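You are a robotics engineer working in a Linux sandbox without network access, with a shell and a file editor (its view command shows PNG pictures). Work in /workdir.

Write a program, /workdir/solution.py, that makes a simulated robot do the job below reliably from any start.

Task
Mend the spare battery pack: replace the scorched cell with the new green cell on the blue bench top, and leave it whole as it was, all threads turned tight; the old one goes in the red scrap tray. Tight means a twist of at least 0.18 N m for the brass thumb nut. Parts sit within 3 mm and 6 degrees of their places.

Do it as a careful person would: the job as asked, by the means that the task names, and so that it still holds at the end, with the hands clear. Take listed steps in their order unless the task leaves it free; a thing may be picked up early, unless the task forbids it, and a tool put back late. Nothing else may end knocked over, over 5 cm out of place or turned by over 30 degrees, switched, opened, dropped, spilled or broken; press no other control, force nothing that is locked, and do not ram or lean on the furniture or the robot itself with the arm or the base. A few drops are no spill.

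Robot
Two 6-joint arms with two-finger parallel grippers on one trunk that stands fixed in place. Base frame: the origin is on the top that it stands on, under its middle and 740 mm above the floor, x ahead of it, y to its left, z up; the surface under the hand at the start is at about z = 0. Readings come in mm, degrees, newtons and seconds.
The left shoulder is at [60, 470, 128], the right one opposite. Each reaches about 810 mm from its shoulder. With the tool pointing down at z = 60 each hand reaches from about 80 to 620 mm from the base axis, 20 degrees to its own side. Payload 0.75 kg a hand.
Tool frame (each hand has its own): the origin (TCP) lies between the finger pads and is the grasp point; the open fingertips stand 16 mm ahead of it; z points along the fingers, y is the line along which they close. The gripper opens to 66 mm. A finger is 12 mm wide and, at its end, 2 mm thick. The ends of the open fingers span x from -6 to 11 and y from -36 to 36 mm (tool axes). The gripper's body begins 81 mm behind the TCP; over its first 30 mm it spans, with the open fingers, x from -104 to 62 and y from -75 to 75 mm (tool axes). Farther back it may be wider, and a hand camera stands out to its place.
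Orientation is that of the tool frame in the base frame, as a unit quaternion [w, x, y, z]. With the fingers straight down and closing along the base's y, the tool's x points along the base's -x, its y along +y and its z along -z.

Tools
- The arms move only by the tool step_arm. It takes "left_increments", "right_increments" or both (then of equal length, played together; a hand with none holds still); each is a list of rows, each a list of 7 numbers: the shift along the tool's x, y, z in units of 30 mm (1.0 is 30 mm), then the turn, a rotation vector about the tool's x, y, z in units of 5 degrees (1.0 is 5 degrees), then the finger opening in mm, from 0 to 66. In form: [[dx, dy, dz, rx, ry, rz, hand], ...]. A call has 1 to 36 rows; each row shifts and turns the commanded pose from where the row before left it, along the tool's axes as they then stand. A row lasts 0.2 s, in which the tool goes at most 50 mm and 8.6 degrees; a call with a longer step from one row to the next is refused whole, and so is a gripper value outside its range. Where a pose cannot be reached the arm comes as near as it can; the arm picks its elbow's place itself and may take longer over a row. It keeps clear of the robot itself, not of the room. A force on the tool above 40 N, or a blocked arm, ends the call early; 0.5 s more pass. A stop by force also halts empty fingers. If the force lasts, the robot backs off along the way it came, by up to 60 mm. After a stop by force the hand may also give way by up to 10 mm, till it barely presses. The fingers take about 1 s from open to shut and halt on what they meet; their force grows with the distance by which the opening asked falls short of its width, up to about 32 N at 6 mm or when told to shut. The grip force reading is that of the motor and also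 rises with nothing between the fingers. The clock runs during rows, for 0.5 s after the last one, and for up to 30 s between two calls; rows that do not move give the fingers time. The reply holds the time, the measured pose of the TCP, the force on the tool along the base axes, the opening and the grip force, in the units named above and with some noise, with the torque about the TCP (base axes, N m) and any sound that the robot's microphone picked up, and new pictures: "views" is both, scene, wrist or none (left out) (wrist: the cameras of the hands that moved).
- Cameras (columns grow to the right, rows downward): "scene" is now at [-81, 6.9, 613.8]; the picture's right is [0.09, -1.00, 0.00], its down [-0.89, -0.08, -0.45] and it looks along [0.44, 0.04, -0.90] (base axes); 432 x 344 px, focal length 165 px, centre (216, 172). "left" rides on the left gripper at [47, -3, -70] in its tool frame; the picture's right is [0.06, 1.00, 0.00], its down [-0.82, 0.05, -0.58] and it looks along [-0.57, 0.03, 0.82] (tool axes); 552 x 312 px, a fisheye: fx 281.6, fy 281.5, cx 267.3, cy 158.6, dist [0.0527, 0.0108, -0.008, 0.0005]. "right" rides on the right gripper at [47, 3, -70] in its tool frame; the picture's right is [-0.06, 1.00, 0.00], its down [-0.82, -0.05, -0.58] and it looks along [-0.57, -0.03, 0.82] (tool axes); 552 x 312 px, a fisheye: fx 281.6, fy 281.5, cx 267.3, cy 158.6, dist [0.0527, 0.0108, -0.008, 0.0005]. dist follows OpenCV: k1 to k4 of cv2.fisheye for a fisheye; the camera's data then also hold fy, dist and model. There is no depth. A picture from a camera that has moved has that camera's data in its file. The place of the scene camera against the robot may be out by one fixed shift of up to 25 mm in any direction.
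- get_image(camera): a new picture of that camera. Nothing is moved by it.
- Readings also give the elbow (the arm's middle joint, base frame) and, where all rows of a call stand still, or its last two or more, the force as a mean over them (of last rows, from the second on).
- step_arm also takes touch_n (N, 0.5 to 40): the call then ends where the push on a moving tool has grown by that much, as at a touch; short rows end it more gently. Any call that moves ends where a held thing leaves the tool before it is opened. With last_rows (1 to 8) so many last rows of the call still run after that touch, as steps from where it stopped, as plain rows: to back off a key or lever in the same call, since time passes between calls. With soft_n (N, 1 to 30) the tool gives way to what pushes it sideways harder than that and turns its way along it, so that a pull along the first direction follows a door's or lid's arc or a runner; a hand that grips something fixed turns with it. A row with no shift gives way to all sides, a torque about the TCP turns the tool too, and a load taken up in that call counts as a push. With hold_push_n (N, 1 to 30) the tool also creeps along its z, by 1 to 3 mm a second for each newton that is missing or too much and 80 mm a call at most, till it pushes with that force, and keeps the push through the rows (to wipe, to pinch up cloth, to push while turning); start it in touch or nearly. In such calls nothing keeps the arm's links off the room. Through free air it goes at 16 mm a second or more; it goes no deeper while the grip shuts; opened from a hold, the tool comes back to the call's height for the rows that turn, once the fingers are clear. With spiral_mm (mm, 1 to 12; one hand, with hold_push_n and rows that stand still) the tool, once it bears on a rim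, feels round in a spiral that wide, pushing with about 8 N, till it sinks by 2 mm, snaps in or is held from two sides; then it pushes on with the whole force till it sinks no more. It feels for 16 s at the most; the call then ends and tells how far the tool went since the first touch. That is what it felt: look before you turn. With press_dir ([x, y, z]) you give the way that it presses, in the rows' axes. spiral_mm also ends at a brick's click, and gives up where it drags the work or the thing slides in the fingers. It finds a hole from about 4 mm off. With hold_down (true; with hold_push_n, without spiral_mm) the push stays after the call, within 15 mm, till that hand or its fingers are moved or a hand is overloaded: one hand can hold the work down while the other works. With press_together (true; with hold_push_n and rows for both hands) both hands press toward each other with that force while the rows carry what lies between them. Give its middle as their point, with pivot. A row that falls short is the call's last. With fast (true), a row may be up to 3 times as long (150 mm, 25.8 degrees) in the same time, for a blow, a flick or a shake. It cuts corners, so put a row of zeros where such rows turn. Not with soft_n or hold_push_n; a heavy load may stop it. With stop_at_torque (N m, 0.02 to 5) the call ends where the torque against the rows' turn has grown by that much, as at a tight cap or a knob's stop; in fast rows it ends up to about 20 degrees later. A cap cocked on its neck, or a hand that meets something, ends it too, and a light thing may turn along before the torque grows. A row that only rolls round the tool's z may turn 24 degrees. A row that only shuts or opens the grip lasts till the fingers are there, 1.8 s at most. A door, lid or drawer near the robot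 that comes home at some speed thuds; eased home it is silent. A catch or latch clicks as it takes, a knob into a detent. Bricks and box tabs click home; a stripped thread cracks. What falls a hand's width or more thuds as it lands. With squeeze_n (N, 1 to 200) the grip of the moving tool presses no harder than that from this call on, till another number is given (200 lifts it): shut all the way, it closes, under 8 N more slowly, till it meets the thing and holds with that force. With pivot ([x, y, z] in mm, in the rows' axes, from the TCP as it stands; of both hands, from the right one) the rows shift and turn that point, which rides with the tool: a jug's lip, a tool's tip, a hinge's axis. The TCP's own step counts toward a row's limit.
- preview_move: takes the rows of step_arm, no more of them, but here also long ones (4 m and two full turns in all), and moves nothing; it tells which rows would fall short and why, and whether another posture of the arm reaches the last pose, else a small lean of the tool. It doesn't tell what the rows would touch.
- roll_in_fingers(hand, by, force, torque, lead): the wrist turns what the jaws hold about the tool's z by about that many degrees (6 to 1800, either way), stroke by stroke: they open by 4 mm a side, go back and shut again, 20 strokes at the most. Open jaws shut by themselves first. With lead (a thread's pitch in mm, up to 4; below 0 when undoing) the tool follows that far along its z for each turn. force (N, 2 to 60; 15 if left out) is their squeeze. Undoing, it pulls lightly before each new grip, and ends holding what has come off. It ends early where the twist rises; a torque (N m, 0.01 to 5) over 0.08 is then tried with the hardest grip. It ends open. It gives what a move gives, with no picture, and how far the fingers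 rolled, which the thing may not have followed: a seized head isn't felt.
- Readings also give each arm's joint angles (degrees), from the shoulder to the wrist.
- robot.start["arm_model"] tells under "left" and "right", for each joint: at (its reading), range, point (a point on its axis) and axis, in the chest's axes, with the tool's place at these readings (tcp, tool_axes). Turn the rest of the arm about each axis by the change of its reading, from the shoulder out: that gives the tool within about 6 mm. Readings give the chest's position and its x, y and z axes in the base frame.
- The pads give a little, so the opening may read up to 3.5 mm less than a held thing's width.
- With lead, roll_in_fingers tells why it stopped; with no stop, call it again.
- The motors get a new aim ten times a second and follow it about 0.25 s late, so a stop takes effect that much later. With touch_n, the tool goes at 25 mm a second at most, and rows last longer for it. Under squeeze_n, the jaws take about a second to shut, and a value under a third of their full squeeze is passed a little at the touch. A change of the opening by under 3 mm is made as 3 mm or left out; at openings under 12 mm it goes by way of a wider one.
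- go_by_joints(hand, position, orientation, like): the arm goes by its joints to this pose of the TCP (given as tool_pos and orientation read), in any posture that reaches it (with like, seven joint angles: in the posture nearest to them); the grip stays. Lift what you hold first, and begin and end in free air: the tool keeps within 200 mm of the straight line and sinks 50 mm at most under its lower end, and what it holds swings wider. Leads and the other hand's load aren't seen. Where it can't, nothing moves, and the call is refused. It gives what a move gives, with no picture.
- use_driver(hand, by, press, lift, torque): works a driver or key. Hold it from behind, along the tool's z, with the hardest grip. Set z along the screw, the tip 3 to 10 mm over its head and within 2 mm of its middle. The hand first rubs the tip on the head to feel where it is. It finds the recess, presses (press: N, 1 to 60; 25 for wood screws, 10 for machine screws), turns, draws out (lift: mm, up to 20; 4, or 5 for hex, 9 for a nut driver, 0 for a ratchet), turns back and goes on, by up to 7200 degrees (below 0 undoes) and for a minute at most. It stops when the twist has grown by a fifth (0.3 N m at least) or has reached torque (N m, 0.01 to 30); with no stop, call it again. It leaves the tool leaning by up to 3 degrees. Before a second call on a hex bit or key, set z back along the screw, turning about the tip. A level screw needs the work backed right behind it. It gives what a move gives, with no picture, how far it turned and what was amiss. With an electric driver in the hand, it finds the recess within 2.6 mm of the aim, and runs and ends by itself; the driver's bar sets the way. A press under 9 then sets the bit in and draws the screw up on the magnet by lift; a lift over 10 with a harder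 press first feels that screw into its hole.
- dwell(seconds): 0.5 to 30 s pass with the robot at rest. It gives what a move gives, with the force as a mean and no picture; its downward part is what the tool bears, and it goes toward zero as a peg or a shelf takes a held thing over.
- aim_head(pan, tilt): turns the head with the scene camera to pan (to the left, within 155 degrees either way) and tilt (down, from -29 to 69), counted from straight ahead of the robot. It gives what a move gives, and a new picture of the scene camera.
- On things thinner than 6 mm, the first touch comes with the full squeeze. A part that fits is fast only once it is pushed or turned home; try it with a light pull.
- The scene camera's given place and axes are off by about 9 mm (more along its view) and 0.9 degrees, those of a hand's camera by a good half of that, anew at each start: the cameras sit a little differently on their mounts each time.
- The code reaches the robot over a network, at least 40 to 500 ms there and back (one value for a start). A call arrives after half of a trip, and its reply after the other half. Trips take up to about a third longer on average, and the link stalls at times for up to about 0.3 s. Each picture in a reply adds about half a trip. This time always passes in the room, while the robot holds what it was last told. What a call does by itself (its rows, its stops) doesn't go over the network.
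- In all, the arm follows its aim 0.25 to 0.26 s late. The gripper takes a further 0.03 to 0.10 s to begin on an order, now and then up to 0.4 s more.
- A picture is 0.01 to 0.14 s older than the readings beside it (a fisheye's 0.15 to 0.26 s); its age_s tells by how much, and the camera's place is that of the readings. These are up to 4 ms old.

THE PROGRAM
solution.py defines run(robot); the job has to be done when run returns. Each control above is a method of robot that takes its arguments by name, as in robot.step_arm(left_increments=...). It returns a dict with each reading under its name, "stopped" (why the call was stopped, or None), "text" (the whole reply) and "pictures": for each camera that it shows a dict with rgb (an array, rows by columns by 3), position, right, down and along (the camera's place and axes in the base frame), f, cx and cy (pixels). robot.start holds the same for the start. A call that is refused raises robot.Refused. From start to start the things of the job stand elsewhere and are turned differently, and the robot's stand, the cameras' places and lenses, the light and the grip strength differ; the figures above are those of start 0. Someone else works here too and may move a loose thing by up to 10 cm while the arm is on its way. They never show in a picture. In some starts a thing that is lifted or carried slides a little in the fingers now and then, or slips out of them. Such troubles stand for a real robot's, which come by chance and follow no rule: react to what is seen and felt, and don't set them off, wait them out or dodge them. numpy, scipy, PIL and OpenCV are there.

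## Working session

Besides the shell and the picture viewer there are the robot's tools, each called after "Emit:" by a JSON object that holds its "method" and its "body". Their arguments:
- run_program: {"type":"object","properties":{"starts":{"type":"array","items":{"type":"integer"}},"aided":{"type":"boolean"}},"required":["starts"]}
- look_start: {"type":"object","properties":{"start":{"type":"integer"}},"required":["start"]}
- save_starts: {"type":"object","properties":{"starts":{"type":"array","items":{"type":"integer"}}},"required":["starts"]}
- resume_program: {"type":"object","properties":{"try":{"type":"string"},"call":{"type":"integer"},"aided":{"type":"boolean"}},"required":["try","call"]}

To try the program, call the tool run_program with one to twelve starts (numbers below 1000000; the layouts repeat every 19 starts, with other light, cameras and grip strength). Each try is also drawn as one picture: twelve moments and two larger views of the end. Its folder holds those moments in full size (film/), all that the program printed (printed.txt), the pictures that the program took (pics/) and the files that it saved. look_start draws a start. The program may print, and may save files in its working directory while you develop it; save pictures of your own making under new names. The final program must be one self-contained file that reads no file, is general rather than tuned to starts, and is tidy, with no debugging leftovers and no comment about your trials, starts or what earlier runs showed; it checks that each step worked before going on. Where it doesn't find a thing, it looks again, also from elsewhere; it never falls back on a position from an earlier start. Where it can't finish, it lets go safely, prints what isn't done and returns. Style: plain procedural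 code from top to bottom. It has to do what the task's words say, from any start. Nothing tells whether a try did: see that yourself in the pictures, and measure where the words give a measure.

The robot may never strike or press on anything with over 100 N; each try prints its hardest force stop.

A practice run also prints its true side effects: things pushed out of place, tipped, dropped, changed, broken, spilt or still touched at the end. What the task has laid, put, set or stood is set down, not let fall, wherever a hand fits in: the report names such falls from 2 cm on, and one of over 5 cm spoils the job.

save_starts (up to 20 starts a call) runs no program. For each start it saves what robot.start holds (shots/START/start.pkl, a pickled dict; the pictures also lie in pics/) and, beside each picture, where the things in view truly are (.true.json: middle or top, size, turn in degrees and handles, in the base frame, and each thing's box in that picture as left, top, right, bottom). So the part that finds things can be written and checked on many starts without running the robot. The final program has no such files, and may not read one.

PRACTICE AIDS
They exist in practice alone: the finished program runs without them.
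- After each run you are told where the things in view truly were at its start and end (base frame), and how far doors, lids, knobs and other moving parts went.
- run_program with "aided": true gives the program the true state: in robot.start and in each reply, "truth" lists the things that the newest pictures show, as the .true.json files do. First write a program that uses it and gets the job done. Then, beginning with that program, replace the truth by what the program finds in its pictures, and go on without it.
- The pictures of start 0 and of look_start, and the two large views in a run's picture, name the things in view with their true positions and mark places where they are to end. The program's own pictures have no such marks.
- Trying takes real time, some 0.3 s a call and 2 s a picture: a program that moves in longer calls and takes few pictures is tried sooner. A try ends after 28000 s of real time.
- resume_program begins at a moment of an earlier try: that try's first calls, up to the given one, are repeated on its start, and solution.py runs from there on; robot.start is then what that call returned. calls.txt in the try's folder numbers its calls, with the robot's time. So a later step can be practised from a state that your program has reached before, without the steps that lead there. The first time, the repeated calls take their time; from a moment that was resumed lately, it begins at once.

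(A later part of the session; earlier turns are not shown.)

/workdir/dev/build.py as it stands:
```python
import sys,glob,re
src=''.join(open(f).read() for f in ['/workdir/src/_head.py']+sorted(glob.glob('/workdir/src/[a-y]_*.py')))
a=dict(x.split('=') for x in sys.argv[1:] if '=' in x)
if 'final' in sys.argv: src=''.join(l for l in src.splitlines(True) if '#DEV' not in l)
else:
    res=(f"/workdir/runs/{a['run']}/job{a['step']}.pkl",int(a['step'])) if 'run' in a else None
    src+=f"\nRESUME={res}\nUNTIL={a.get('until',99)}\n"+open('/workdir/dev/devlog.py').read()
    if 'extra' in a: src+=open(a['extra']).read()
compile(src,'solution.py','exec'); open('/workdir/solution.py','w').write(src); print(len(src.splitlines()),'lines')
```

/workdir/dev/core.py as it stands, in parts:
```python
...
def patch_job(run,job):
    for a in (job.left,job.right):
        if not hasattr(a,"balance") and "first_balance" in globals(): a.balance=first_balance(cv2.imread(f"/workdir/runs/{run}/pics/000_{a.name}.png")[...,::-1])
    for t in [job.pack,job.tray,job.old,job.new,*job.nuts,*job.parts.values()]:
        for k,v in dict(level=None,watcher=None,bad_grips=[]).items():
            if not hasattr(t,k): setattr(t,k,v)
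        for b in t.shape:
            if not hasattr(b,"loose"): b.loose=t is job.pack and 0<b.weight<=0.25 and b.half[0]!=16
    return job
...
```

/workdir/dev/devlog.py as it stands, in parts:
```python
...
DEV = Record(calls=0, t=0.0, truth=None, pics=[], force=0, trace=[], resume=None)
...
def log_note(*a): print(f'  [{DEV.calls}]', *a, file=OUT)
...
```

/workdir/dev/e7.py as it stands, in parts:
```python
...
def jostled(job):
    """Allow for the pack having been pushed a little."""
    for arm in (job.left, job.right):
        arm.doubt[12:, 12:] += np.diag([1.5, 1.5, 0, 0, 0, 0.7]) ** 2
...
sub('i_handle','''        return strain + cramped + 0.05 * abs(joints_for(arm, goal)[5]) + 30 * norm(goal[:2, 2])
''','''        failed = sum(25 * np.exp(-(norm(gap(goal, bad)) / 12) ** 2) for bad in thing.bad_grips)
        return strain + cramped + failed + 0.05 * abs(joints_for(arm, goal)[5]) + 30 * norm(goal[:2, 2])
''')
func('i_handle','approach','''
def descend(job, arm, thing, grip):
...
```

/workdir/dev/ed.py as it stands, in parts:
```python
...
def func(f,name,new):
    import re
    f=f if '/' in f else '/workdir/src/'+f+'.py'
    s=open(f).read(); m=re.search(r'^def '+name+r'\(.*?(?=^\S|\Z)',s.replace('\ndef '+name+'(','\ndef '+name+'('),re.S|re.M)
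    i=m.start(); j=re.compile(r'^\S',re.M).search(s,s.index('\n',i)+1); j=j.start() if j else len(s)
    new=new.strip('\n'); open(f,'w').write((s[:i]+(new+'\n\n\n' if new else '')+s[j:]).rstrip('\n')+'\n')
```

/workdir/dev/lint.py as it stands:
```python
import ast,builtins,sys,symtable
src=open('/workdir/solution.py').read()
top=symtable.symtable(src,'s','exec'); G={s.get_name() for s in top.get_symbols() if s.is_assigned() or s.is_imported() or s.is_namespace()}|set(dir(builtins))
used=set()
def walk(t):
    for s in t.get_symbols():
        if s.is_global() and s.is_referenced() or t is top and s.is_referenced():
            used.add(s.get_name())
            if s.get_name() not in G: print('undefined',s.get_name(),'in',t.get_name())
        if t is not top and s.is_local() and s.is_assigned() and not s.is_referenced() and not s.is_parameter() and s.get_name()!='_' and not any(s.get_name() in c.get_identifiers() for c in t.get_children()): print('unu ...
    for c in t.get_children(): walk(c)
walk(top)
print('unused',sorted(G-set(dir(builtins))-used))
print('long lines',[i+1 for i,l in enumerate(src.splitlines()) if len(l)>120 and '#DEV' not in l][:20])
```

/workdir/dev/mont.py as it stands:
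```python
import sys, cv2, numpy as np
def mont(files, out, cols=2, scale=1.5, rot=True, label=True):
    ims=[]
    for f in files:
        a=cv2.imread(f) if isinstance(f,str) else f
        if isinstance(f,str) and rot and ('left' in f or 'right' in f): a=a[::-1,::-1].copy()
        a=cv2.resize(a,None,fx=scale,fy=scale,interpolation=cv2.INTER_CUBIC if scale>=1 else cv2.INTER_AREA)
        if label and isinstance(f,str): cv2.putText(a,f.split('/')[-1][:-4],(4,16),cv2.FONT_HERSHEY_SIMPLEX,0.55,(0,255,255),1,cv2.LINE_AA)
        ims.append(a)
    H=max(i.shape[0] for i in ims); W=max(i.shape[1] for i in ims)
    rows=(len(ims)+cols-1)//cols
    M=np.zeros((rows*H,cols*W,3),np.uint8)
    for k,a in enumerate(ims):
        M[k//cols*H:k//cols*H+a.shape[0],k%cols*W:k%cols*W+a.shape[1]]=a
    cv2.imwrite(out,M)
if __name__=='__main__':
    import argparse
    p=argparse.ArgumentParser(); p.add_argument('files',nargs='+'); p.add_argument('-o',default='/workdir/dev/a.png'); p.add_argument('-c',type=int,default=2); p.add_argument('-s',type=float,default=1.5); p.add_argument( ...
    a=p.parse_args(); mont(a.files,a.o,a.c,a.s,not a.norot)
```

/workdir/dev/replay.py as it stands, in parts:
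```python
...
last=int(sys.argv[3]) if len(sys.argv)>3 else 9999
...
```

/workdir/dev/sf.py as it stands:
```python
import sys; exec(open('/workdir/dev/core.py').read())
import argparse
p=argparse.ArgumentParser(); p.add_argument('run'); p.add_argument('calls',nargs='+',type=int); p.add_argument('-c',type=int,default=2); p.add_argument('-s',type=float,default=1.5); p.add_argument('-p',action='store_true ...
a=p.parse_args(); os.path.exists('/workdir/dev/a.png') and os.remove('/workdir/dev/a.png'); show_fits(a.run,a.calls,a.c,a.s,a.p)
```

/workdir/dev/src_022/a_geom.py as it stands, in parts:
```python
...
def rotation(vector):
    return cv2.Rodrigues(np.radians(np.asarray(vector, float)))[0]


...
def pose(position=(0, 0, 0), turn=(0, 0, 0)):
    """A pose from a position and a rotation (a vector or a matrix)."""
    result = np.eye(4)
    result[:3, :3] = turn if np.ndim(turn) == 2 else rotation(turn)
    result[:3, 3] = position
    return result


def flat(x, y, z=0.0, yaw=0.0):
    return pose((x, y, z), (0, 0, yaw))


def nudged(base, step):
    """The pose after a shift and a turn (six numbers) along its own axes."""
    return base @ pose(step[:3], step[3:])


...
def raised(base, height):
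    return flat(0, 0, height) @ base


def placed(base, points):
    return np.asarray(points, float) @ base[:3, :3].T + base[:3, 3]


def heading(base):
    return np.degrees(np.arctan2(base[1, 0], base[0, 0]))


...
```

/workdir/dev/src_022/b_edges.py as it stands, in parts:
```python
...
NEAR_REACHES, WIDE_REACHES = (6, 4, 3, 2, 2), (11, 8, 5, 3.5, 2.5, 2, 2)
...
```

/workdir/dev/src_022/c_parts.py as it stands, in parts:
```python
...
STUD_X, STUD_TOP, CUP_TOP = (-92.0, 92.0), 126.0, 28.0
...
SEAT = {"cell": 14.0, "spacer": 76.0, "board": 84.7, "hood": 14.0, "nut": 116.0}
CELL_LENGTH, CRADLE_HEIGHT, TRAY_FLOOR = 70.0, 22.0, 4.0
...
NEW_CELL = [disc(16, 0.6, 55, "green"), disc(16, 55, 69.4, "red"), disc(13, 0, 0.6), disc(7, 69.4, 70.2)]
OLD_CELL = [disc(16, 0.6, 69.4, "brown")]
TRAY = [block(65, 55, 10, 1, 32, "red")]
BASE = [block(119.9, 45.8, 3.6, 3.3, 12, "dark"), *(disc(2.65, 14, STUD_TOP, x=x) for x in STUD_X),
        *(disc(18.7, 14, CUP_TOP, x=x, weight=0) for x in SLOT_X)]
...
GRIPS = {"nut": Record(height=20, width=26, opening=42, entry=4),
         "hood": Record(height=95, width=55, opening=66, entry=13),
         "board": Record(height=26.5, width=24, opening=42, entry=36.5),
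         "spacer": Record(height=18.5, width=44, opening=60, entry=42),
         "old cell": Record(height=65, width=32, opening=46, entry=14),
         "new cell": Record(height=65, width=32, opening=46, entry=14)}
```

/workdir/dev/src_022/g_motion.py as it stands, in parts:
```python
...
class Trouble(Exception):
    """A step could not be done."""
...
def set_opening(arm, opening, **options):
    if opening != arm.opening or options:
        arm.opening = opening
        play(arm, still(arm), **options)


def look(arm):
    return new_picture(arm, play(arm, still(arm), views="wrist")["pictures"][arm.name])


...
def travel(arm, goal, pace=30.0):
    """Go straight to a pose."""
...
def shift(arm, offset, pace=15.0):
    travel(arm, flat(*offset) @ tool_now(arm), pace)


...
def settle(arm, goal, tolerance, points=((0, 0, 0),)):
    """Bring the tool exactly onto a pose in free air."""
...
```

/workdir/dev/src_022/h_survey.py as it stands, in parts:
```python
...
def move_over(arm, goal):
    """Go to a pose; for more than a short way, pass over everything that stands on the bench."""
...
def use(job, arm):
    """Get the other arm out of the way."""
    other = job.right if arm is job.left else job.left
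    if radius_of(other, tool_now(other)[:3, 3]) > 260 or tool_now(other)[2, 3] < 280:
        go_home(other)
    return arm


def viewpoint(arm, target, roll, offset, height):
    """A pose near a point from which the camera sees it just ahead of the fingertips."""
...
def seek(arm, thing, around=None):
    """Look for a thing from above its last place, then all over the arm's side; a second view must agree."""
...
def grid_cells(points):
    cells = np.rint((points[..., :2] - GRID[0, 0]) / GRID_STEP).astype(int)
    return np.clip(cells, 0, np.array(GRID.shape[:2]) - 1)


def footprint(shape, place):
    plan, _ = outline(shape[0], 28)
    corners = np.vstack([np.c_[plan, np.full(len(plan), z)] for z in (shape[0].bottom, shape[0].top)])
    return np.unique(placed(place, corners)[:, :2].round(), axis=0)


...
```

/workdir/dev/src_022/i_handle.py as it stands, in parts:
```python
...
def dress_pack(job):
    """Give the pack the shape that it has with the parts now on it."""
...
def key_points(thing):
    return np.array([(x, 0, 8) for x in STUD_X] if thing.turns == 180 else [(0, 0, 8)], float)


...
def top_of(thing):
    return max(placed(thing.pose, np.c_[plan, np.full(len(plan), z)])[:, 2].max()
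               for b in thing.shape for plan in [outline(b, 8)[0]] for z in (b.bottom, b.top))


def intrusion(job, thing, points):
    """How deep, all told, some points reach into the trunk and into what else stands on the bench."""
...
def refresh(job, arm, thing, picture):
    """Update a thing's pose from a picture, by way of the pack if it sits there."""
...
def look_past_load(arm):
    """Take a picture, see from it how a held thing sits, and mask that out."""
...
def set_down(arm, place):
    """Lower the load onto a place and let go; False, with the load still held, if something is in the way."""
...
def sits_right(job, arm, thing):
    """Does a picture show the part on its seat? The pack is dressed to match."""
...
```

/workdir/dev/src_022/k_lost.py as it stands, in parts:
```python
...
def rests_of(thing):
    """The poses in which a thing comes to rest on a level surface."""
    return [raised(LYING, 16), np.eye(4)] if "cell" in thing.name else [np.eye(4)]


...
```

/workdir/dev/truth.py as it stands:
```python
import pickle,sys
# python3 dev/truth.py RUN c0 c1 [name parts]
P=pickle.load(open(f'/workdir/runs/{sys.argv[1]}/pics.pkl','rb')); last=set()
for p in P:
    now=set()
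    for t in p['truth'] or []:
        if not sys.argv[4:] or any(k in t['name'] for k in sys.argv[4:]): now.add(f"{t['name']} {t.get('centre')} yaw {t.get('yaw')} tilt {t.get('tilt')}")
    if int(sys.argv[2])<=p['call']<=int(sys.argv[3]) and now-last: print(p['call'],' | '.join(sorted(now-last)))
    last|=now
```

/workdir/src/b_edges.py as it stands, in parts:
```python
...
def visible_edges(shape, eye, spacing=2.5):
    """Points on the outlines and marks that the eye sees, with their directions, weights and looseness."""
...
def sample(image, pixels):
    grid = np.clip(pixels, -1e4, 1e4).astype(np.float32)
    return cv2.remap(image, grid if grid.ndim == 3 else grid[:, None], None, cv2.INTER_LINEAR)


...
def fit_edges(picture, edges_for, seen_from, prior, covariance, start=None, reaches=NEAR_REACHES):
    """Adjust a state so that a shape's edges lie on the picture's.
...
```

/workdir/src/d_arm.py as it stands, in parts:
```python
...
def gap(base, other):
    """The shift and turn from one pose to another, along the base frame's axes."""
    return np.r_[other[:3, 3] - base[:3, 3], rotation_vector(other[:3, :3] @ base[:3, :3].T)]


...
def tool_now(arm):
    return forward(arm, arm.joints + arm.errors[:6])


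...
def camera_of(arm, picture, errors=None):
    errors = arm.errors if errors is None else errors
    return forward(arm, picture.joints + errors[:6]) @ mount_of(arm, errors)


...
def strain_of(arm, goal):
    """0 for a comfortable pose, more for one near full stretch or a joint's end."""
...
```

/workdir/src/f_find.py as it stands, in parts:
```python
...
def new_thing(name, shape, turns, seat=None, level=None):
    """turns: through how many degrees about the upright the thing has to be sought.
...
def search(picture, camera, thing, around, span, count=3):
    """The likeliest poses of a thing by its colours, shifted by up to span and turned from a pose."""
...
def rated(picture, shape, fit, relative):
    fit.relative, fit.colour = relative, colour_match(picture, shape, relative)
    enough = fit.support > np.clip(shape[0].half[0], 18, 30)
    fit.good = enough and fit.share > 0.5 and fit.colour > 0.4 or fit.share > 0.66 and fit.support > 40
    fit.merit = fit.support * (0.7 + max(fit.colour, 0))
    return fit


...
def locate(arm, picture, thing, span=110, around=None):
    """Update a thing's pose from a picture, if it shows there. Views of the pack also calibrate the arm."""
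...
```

```bash
cd /workdir && for s in 23 34 37; do echo "--- $s"; grep -v settle runs/022_start$s/log.txt | grep -B6 -A14 -m1 "slipped" | cut -c1-260; done
```

```text
--- 23
  [79] l pack [209.4  92.1  -0.1] -50.5 d [-0.18 -0.03  0.04 -0.03  0.06 -0.08] 0.91/0.91/321 0.91/0.91/321 0.91/0.91/321 e [-1.28 -0.09  0.01  1.68  0.68 -1.36]
  [81] l pack [209.4  92.1  -0.1] -50.5 d [-0.04  0.03  0.01 -0.   -0.   -0.02] 0.92/0.77/325t 0.93/0.77/327 0.93/0.77/325 e [-1.28 -0.06  0.01  1.69  0.69 -1.35]
  [85] l hold nut w 24.5 [ 0.13  0.05  0.54 -0.03 -0.18  0.  ] 0.88/1.00/51
  [87] l hold nut w 24.5 [ 0.04 -0.08 -0.1  -0.02 -0.24 -0.  ] 0.81/1.00/43
  [87] spot nut [320. 310.] 14.999999999999998 62.712485514606584 0
  [90] STOP left stopped in row 6 (left hand): the held thing left the tool; the commanded pose is now the measured one [0.4, -0.4, 2.0]
  [90] ! AGAIN the nut slipped out of the left hand
  [98] below [(297, array([320., 308., -15.]), np.float64(0.99)), (229, array([319., 310.,  -6.]), np.float64(1.0)), (125, array([318., 312.,   7.]), np.float64(1.0)), (285, array([322., 309., -12.]), np.float64(0.99)), (235, array([321., 310.,  -6.]), np.floa
  [102] l NO nut 0.46/1.00/12 0.48/1.00/14 0.00/0.79/0
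  [105] l nut [322.2 308.1 -14.9] 15.1 d [ 1.66  0.33 -0.34 -0.    0.   -0.03] 0.99/1.00/66 0.99/1.00/66 0.00/0.99/0
  [107] l nut [321.8 306.3 -15.7] 14.3 d [-0.29 -2.05 -0.63 -0.16  0.03 -0.83] 0.96/1.00/62 0.96/1.00/62
  [110] l NO nut 0.34/1.00/7 0.34/1.00/7 0.00/1.00/0
  [113] l nut [322.2 307.8 -16.5] 14.1 d [ 0.85  1.74 -0.36  0.    0.04 -0.15] 0.98/1.00/65 0.98/1.00/65 0.00/0.99/0
  [115] l nut [321.4 306.1 -17.1] 13.9 d [-0.66 -2.08 -0.29 -0.1  -0.07 -0.19] 0.96/1.00/62 0.96/1.00/62
  [118] l NO nut 0.34/1.00/7 0.35/1.00/7 0.15/1.00/0
  [121] l nut [322.7 307.5 -17.3] 13.6 d [ 1.46  1.73 -0.11 -0.01  0.06 -0.26] 0.98/1.00/65 0.98/1.00/65 0.00/0.99/0
  [123] l nut [321.5 306.2 -17.7] 13.4 d [-1.21 -1.6  -0.23 -0.09 -0.04 -0.28] 0.96/1.00/62 0.96/1.00/62
  [126] l NO nut 0.42/1.00/11 0.33/1.00/7 0.13/0.80/0
  [129] l nut [322.6 308.1 -17.9] 13.3 d [ 1.26  2.07 -0.13 -0.    0.   -0.02] 0.96/1.00/62 0.96/1.00/62 0.00/0.83/0
  [131] l nut [321.5 305.9 -18.3] 12.7 d [-1.16 -2.48 -0.36 -0.15  0.01 -0.69] 0.98/1.00/65 0.98/1.00/65
  [134] l NO nut 0.42/0.99/11 0.32/1.00/6 0.00/0.95/0
--- 34
  [139] l pack [163.2   2.    0.1] 84.2 d [ 0.   -0.04  0.01 -0.05 -0.02 -0.02] 0.91/0.95/398 0.91/0.95/401 0.91/0.95/399 e [ 0.68  0.18 -0.34 -2.08  0.5  -1.  ]
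  [141] l pack [163.1   2.    0.1] 84.2 d [-0.09  0.04 -0.01  0.    0.03 -0.  ] 0.89/0.96/367t 0.89/0.96/367 0.89/0.96/366 e [ 0.67  0.18 -0.4  -2.09  0.51 -1.  ]
  [145] l hold nut w 24.3 [-0.17 -0.06 -0.09  0.13 -0.02 -0.  ] 0.93/1.00/56
  [147] l hold nut w 24.3 [-0.01 -0.    0.03  0.16  0.02  0.  ] 0.90/1.00/53
  [147] spot nut [290. 520.] 180.0 66.51264836575974 0
  [150] STOP left stopped in row 6 (left hand): the held thing left the tool; the commanded pose is now the measured one [0.2, -0.4, 1.6]
  [150] ! AGAIN the nut slipped out of the left hand
  [157] below [(262, array([290., 520.,  -9.]), np.float64(0.99)), (279, array([292., 519., -10.]), np.float64(1.0)), (291, array([289., 520., -12.]), np.float64(1.0))]
  [161] l NO nut 0.52/1.00/16 0.51/1.00/16 0.00/1.00/0
  [163] l nut [290.9 519.9 -12.2] 179.5 d [ 1.58 -0.64 -0.45  0.06 -0.08  0.03] 0.97/1.00/63 0.97/1.00/64 0.00/1.00/0
  [165] l nut [291.9 518.  -12.9] 179.7 d [ 0.75 -1.86 -0.32 -0.08 -0.04  0.18] 0.97/1.00/63 0.97/1.00/63
  [168] l NO nut 0.38/1.00/8 0.37/1.00/9 0.00/1.00/0
  [170] l nut [291.1 519.5 -13.4] 179.7 d [-0.62  2.   -0.08  0.02 -0.02  0.  ] 0.97/1.00/64 0.97/1.00/64 0.00/0.98/0
  [172] l nut [292.  517.8 -14. ] 179.9 d [ 0.91 -2.06 -0.46 -0.08 -0.04  0.18] 0.96/1.00/62 0.96/1.00/62
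  [175] l NO nut 0.33/1.00/6 0.32/1.00/6 0.00/0.97/0
  [177] l nut [291.5 519.5 -14.7] 179.8 d [-0.19  2.26 -0.18  0.04 -0.03 -0.01] 0.98/1.00/65 0.98/1.00/65 0.00/1.00/0
  [179] l nut [292.2 517.5 -15.2] -179.9 d [ 0.72 -2.42 -0.32 -0.08 -0.05  0.2 ] 0.96/1.00/63 0.96/1.00/63
  [182] l NO nut 0.31/1.00/5 0.30/1.00/5 0.00/1.00/0
  [184] l nut [291.1 519.5 -15.7] -179.9 d [-0.89  2.58 -0.08  0.04 -0.06  0.05] 0.98/1.00/64 0.98/1.00/64 0.00/0.95/0
  [186] l nut [291.8 517.7 -15.8] -179.7 d [ 0.67 -2.3  -0.12 -0.08 -0.01  0.12] 0.98/1.00/64 0.97/1.00/64
  [189] l NO nut 0.29/1.00/5 0.26/0.43/4 0.00/1.00/0
--- 37
  [154] l nut [207.3 210.8 122.3] 59.0 d [ 0.02  0.09 -0.12 -0.03  0.   -0.01] 0.91/1.00/56 0.91/1.00/56
  [154] nut height 122.1 1.213318463117395
  [157] l pack [160.1 132.2   0.1] 59.0 d [-0.19 -0.09  0.03  0.07 -0.02  0.02] 0.86/0.91/313 0.86/0.91/312 0.86/0.91/311 e [ 0.15 -0.17 -0.15  1.24 -1.13  2.41]
  [160] l pack [160.2 132.4   0.1] 59.1 d [ 0.14  0.2   0.03  0.02 -0.02  0.03] 0.91/0.90/334t 0.92/0.90/338 0.91/0.90/335 e [ 0.18 -0.16 -0.16  1.24 -1.13  2.41]
  [164] l hold nut w 24.9 [-0.34  0.64  0.51 -0.07 -0.14  0.02] 0.89/1.00/53
  [166] STOP left stopped in row 1 (left hand): the held thing left the tool; the commanded pose is now the measured one [0.2, -0.6, -2.8]
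  [166] ! AGAIN the nut slipped out of the left hand
  [174] below [(183, array([315., 298.,   7.]), np.float64(1.0)), (123, array([208., 204., 107.]), np.float64(0.98)), (221, array([207., 210., 116.]), np.float64(1.0)), (215, array([211., 207., 113.]), np.float64(0.99)), (238, array([210., 208., 114.]), np.flo
  [177] l nut [211.5 211.6 114.3] 61.4 d [ 1.49  1.15  0.51  0.1  -0.07  0.19] 0.62/1.00/27 0.62/1.00/27 0.44/0.82/7
  [180] l NO nut 0.50/1.00/15 0.50/1.00/15 0.18/0.91/1
  [183] l nut [211.6 212.4 114.4] 61.4 d [-0.03  0.78  0.1   0.03 -0.05 -0.01] 0.66/1.00/30 0.66/1.00/30 0.00/1.00/0
  [185] l NO nut 0.49/1.00/15 0.49/1.00/15 0.00/0.97/0
  [188] l nut [211.2 212.5 114.8] 61.7 d [-0.45  0.02  0.32  0.12 -0.07  0.25] 0.64/1.00/27 0.64/1.00/27 0.00/1.00/0
  [190] l NO nut 0.52/1.00/17 0.52/1.00/17 0.00/1.00/0
  [193] l nut [207.3 210.  116.7] 61.8 d [-3.9  -2.5   1.86 -0.01  0.09  0.12] 0.82/1.00/43 0.82/1.00/43 0.00/1.00/0
  [195] l nut [207.1 209.6 118.7] 61.8 d [ 0.06 -0.13  1.93 -0.05  0.13  0.07] 0.56/1.00/22 0.56/1.00/22 0.15/1.00/0
  [199] l hold nut w 24.9 [ 1.42 -0.18 -3.35  0.01 -1.41 -0.01] 0.87/1.00/45 0.87/1.00/44 0.86/1.00/44
  [201] l hold nut w 24.9 [ 0.13 -0.   -0.08 -0.16 -0.29 -0.01] 0.86/1.00/48
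  [201] spot nut [230. 340.] 165.0 65.45258112684787 0
  [205] l hold nut w 24.9 [-0.2  -0.13  0.15 -0.05 -0.33 -0.01] 0.90/1.00/51
  [212] l nut [230.3 339.2   1.6] 165.5 d [-0.3  -0.79 -0.15  0.1  -0.03  0.02] 0.92/1.00/57 0.92/1.00/57 0.92/0.92/58
```

```bash
cd /workdir && python3 dev/truth.py 022_start23 88 110 nut 2>&1 | head -20; python3 dev/sf.py 022_start23 94 96 102 105 107 110 -c 2 -s 1.6
```

```text
94 brass thumb nut [318.0, 309.0, 8.0] yaw -28.0 tilt 0
```

View /workdir/dev/a.png

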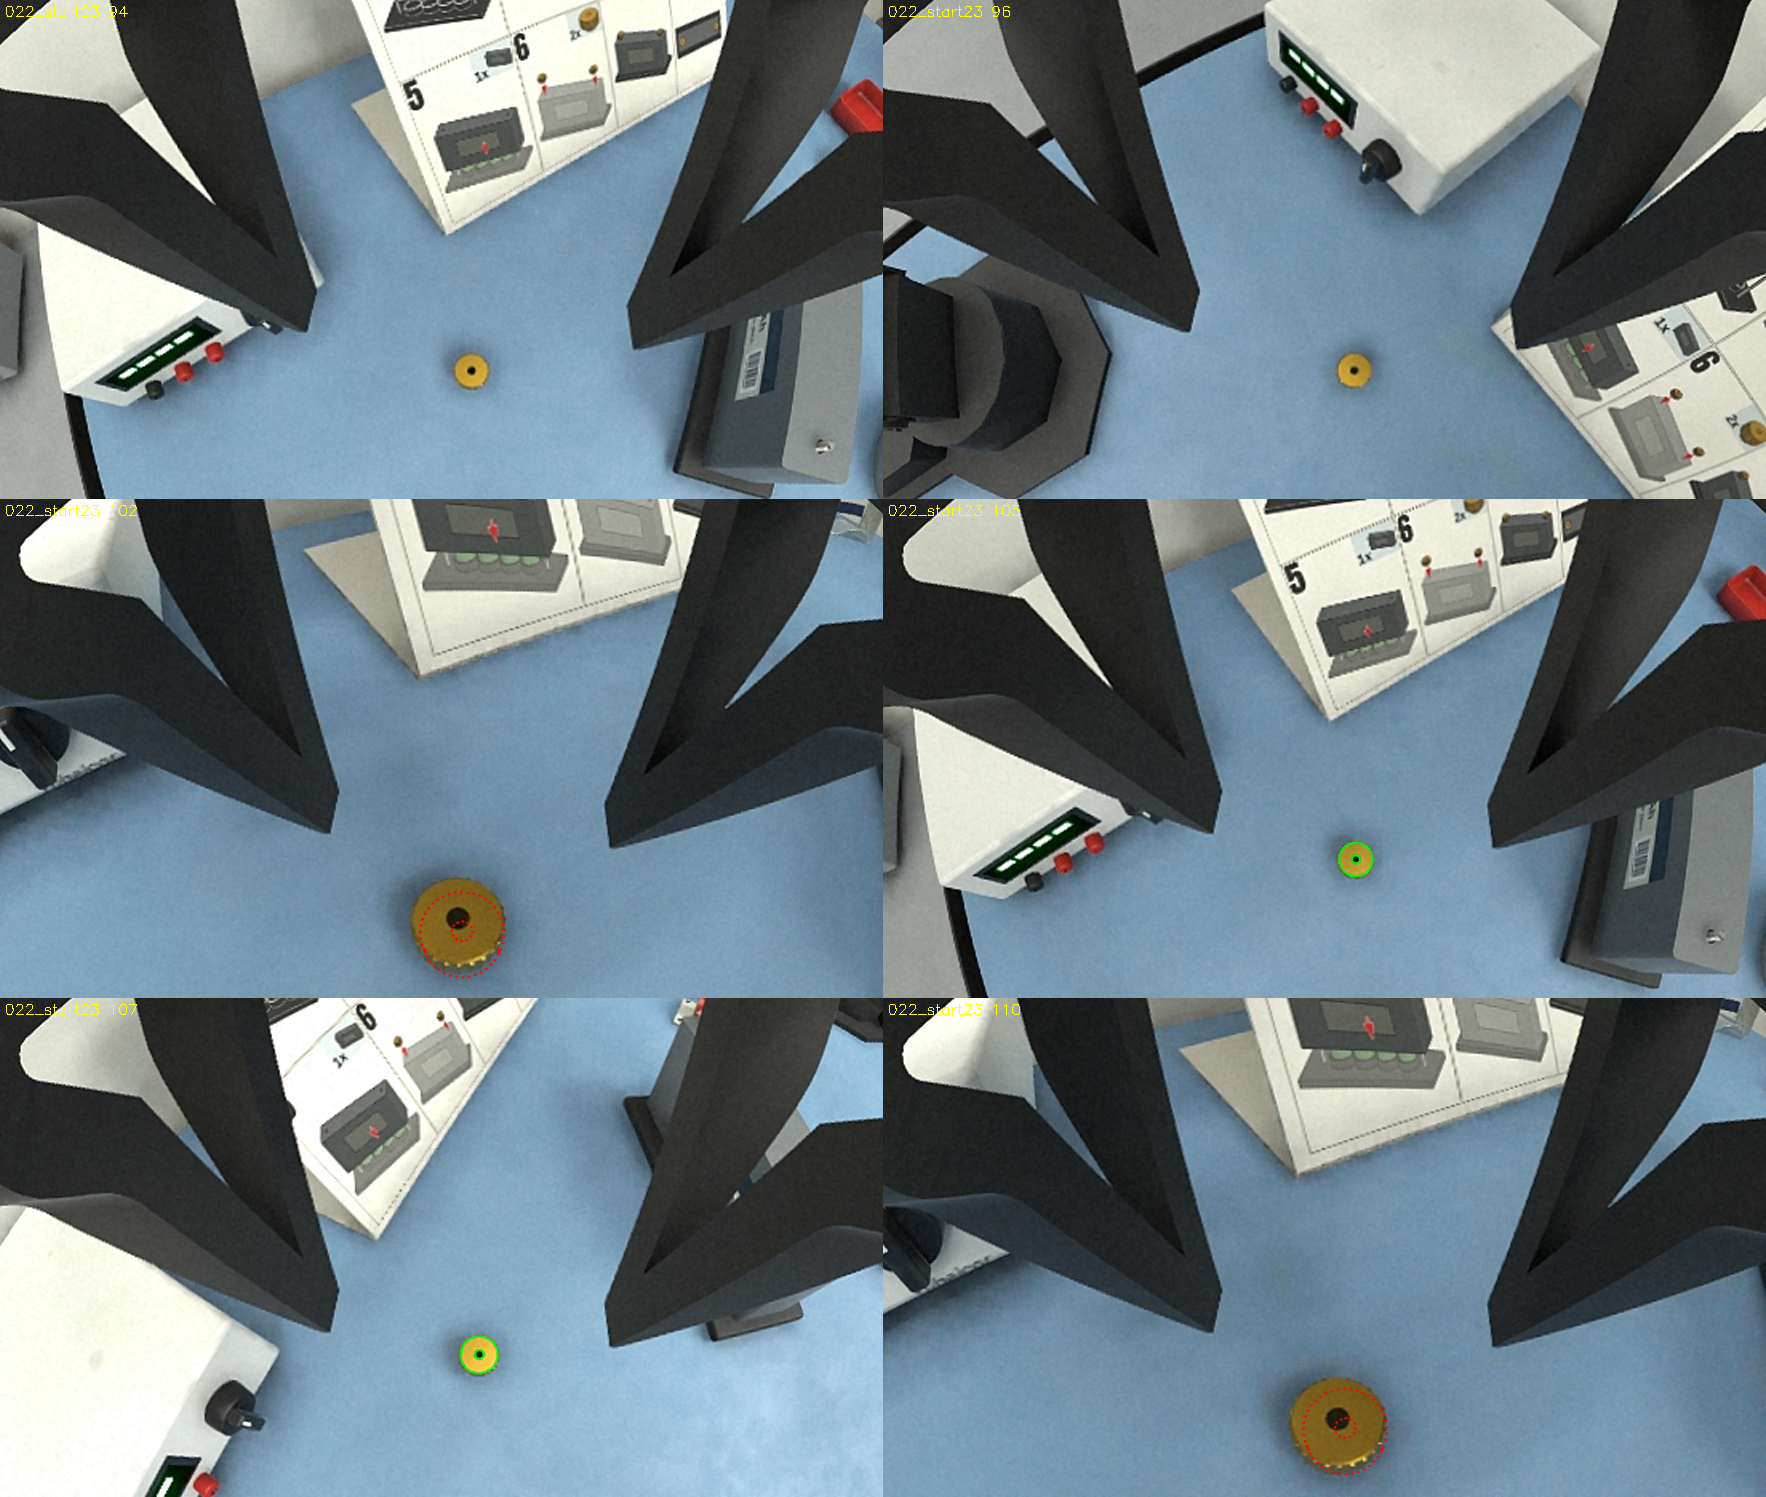

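```bash
cd /workdir && python3 - <<'E'
s=open('dev/e7.py').read()
s=s[:s.index("func('i_handle','approach'")].replace("25 * np.exp(-(norm(gap(goal, bad)) / 12) ** 2) for bad in thing.bad_grips","8 * np.exp(-(norm(gap(goal, tried)) / 12) ** 2) for tried in thing.tried")
s+='''
sub('f_find','bad_grips=[]','tried=[]')
sub('f_find','    level is the height at which it rests flat, if that is known; watcher is the arm that saw it last.\\n','    level is the height at which it rests flat, if that is known; watcher is the arm that saw it last;\\n    tried lists the tool\\'s poses in which it has been reached for in vain.\\n')
sub('i_handle',"""        clearance = top_of(thing) - goal[2, 3] + 26
""","""        thing.tried.append(goal)
        clearance = top_of(thing) - goal[2, 3] + 26
""")
sub('i_handle',"""                settle(arm, thing.pose @ grip, 0.8)
""","""                settle(arm, thing.pose @ grip, 0.8)
                thing.tried.clear()
""")
sub('i_handle',"""        shift(arm, (0, 0, 40))
    raise""","""        shift(arm, (0, 0, 40))
        jostled(job)
    raise""")
sub('i_handle',"""    arm.load, arm.hold = thing, inv(tool_now(arm)) @ thing.pose
""","""    arm.load, arm.hold, thing.level = thing, inv(tool_now(arm)) @ thing.pose, None
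""")
sub('i_handle',"""        if set_down(arm, place):
""","""        if set_down(arm, place):
            thing.level = thing.pose[2, 3]
""")
func('i_handle','sight_pack',\'\'\'
def sight_pack(job, arm, height, needed):
    """With the load in hand, look at the pack from over the load's seat till so many views bear out its place."""
    def cost(view):
        unknown = ~job.open_air[tuple(grid_cells(footprint(thing.shape, view @ arm.hold)).T)]
        from_trunk = norm(placed(view, [(-104, 0, 0), (0, 0, 0)])[:, :2], axis=1).min()
        return strain_of(arm, view) + 5 * unknown.sum() - min(from_trunk, 150)

    thing = arm.load
    rolls, offset = ((65, -65), (15, 0, 0)) if thing.turns == 180 else ((0, 70, -70), (-10, 0, -15))
    for attempt in range(6):
        goal = raised(job.pack.pose @ thing.seat @ inv(arm.hold), height + 5 * attempt)
        views = sorted((pose(goal[:3, 3], rotation((0, 0, roll)) @ goal[:3, :3]) @ pose(offset)
                        @ pose((0, 80 * np.sign(roll) * (thing.name == "hood"), 0)) for roll in rolls), key=cost)
        move_over(arm, views[attempt % 2 if cost(views[1]) < cost(views[0]) + 40 else 0])
        fit = locate(arm, look_past_load(arm), job.pack)
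        needed -= fit is not None and fit.tracked
        if not needed:
            return
    raise Trouble(f"the pack does not show beside the {thing.name}")
\'\'\')
sub('i_handle',"""        if number % 4 == 0:
            sight_pack(job, arm, over + 10)
            travel(arm, raised(job.pack.pose @ seat @ inv(arm.hold), over))
            look_past_load(arm)
        if lower_in""","""        sight_pack(job, arm, over + 10, 1 if thing.turns == 180 and number == 0 else 2)
        travel(arm, raised(job.pack.pose @ seat @ inv(arm.hold), over))
        look_past_load(arm)
        if lower_in""")
sub('i_handle',"""        low = (tool_now(arm) @ arm.hold)[2, 3] - seat[2, 3]
        shift(arm, (0, 0, over - low if number % 4 == 3 or low > entry + 8 else entry + 8 - low), 10.0)
        look_past_load(arm)
""","""        shift(arm, (0, 0, seat[2, 3] + over - (tool_now(arm) @ arm.hold)[2, 3]), 10.0)
        look_past_load(arm)
        jostled(job)
        if norm(gap(hold, arm.hold)[3:]) > 9:
            raise Trouble(f"the {thing.name} has swung in the fingers")
""")
sub('i_handle',"""    entry, over = GRIPS[thing.name].entry, STUD_TOP + 16 - seat[2, 3]
""","")
sub('i_handle',"""    for number, (along""","""    hold, over = arm.hold, STUD_TOP + 16 - seat[2, 3]
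    for number, (along""")
sub('j_nuts',"""        if not (refresh(job, arm, nut, picture) and locate(arm, picture, nut, 15)):
            nut.spot""","""        if not refresh(job, arm, nut, picture):
            seek(arm, job.pack)
            raise Trouble("the pack was lost from sight")
        if not locate(arm, picture, nut, 15):
            nut.spot""")
sub('k_lost','LEVELS = (0, 14, 28, 48, 70, 88, 116)\\n','FLAT_LEVELS, ODD_LEVELS = (0, SEAT["nut"]), (14, 28, 48, 70, 88)\\n')
func('k_lost','fit_across',\'\'\'
def fit_across(arm, pictures, thing, place, rests_flat):
    """Fit a pose to several pictures in turn; gives how many agree, their merit and the pose."""
    upright = np.kron(np.eye(2), place[:3, :3])
    doubt = upright.T @ np.diag([8.0, 8, 2.5, 1, 1, 7] if rests_flat else [8.0, 8, 7, 7, 7, 7]) ** 2 @ upright
    state, merits = np.zeros(6), []
    for picture in pictures:
        relative = inv(camera_of(arm, picture)) @ place
        fit = fit_edges(picture, lambda eye: visible_edges(thing.shape, eye), lambda step: nudged(relative, step),
                        state, doubt + np.diag([1, 1, 1, 0.3, 0.3, 0.3]), reaches=WIDE_REACHES)
        if rated(picture, thing.shape, fit, nudged(relative, fit.state)).good:
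            state, doubt = fit.state, fit.covariance
            merits.append(fit.merit)
    return len(merits), sum(merits), nudged(place, state)


def over_pack(job, point, margin):
    return (abs(placed(inv(job.pack.pose), point)[:2]) < BASE[0].half + margin).all()
\'\'\')
func('k_lost','look_below',\'\'\'
def look_below(job, arm, thing):
    """Look from three sides for a thing under the place where it was lost, on the bench or on the pack."""
    below, pictures, found = flat(*thing.pose[:2, 3], 0, heading(thing.pose)), [], []
    for roll, offset in ((0, (-70, 0)), (75, (-20, -70)), (-75, (-20, 70))):
        view = viewpoint(arm, placed(below, (0, 0, 40)), roll, offset, 270)
        if strain_of(arm, view) < 15:
            move_over(arm, view)
            pictures.append(look(arm))
    levels = FLAT_LEVELS + (() if thing.name == "nut" else ODD_LEVELS)
    middle = (0, 0, max(b.top for b in thing.shape) - 6)
    for first, rest, level in product(range(len(pictures)), rests_of(thing), levels):
        if level and not over_pack(job, below[:3, 3], 130):
            continue
        picture, others = pictures[first], pictures[first:] + pictures[:first]
        for place in search(picture, camera_of(arm, picture), thing, raised(below @ rest, level), 160, 2):
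            count, merit, place = fit_across(arm, others, thing, place, level in FLAT_LEVELS)
            supported = not level or over_pack(job, placed(place, middle), 10)
            if count >= 2 and supported and intrusion(job, thing, placed(place, [middle])) < 4:
                away = norm(gap(below, place)[:2])
                found.append((merit / (1 + away / 100), place, None if level else max(place[2, 3], rest[2, 3])))
    log_note('below', [(round(merit), place[:3, 3].round(), round(place[2, 2], 2)) for merit, place, _ in found])  #DEV
    if found:
        _, thing.pose, thing.level = max(found, key=lambda entry: entry[0])
    return bool(found)


def over_seat(job, thing, limit):
    points = key_points(thing)
    offsets = placed(thing.pose, points) - placed(job.pack.pose @ thing.seat, points)
    return norm(offsets[:, :2], axis=1).max() < limit
\'\'\')
func('k_lost','find_lost',\'\'\'
def find_lost(job, arm):
    """Find where a thing has come to rest that fell from a hand: on its seat, on the pack or on the bench."""
    thing = arm.lost
    set_opening(use(job, arm), 66.0)
    shift(arm, (0, 0, max(top_of(thing) + 60 - tool_now(arm)[2, 3], 1)))
    if not (over_seat(job, thing, 15) and sits_right(job, arm, thing)):
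        if not look_below(job, arm, thing):
            around = flat(*thing.pose[:2, 3], 0, heading(thing.pose)) @ rests_of(thing)[0]
            thing.level = around[2, 3]
            seek(arm, thing, around)
        elif over_seat(job, thing, 7) and not sits_right(job, arm, thing) and thing.name == "nut":
            thing.spot = thing.seat
            dress_pack(job)
    arm.lost = None
\'\'\')
sub('_head','from types','from itertools import product\\nfrom types')
sub('l_run','pack=new_thing("pack", BASE, 180),','pack=new_thing("pack", BASE, 180, level=0),')
sub('l_run','old=new_thing("old cell", OLD_CELL, 360), new=new_thing("new cell", NEW_CELL, 360),\\n                 tray=new_thing("scrap tray", TRAY, 180), free','old=new_thing("old cell", OLD_CELL, 360), new=new_thing("new cell", NEW_CELL, 360, level=CRADLE_HEIGHT),\\n                 tray=new_thing("scrap tray", TRAY, 180, level=0), free')
sub('l_run','for tries_left in (3, 2, 1, 0):','for tries_left in reversed(range(6)):')
sub('k_cells',"""sample(picture.rgb, pixels).max(2) < 0.55 * np.median(picture.rgb[picture.colours["blue"], 1])""","""sample(picture.rgb, pixels).max(2) < 65""")
'''
open('dev/e7.py','w').write(s)
E
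python3 dev/e7.py && sed -i 's/bad_grips=\[\]/tried=[]/' dev/core.py && python3 dev/build.py && python3 dev/lint.py
```

```text
1815 lines
unused local along in visible_edges
unused local brightness in calibrate_mount
unused local score in search
unused local loose in locate_load
unused local plan in footprint
unused local vacant in dress_pack
unused ['RESUME', 'os']
long lines [1660, 1771, 1777, 1778, 1780, 1783, 1785, 1786, 1797, 1809, 1815]
```

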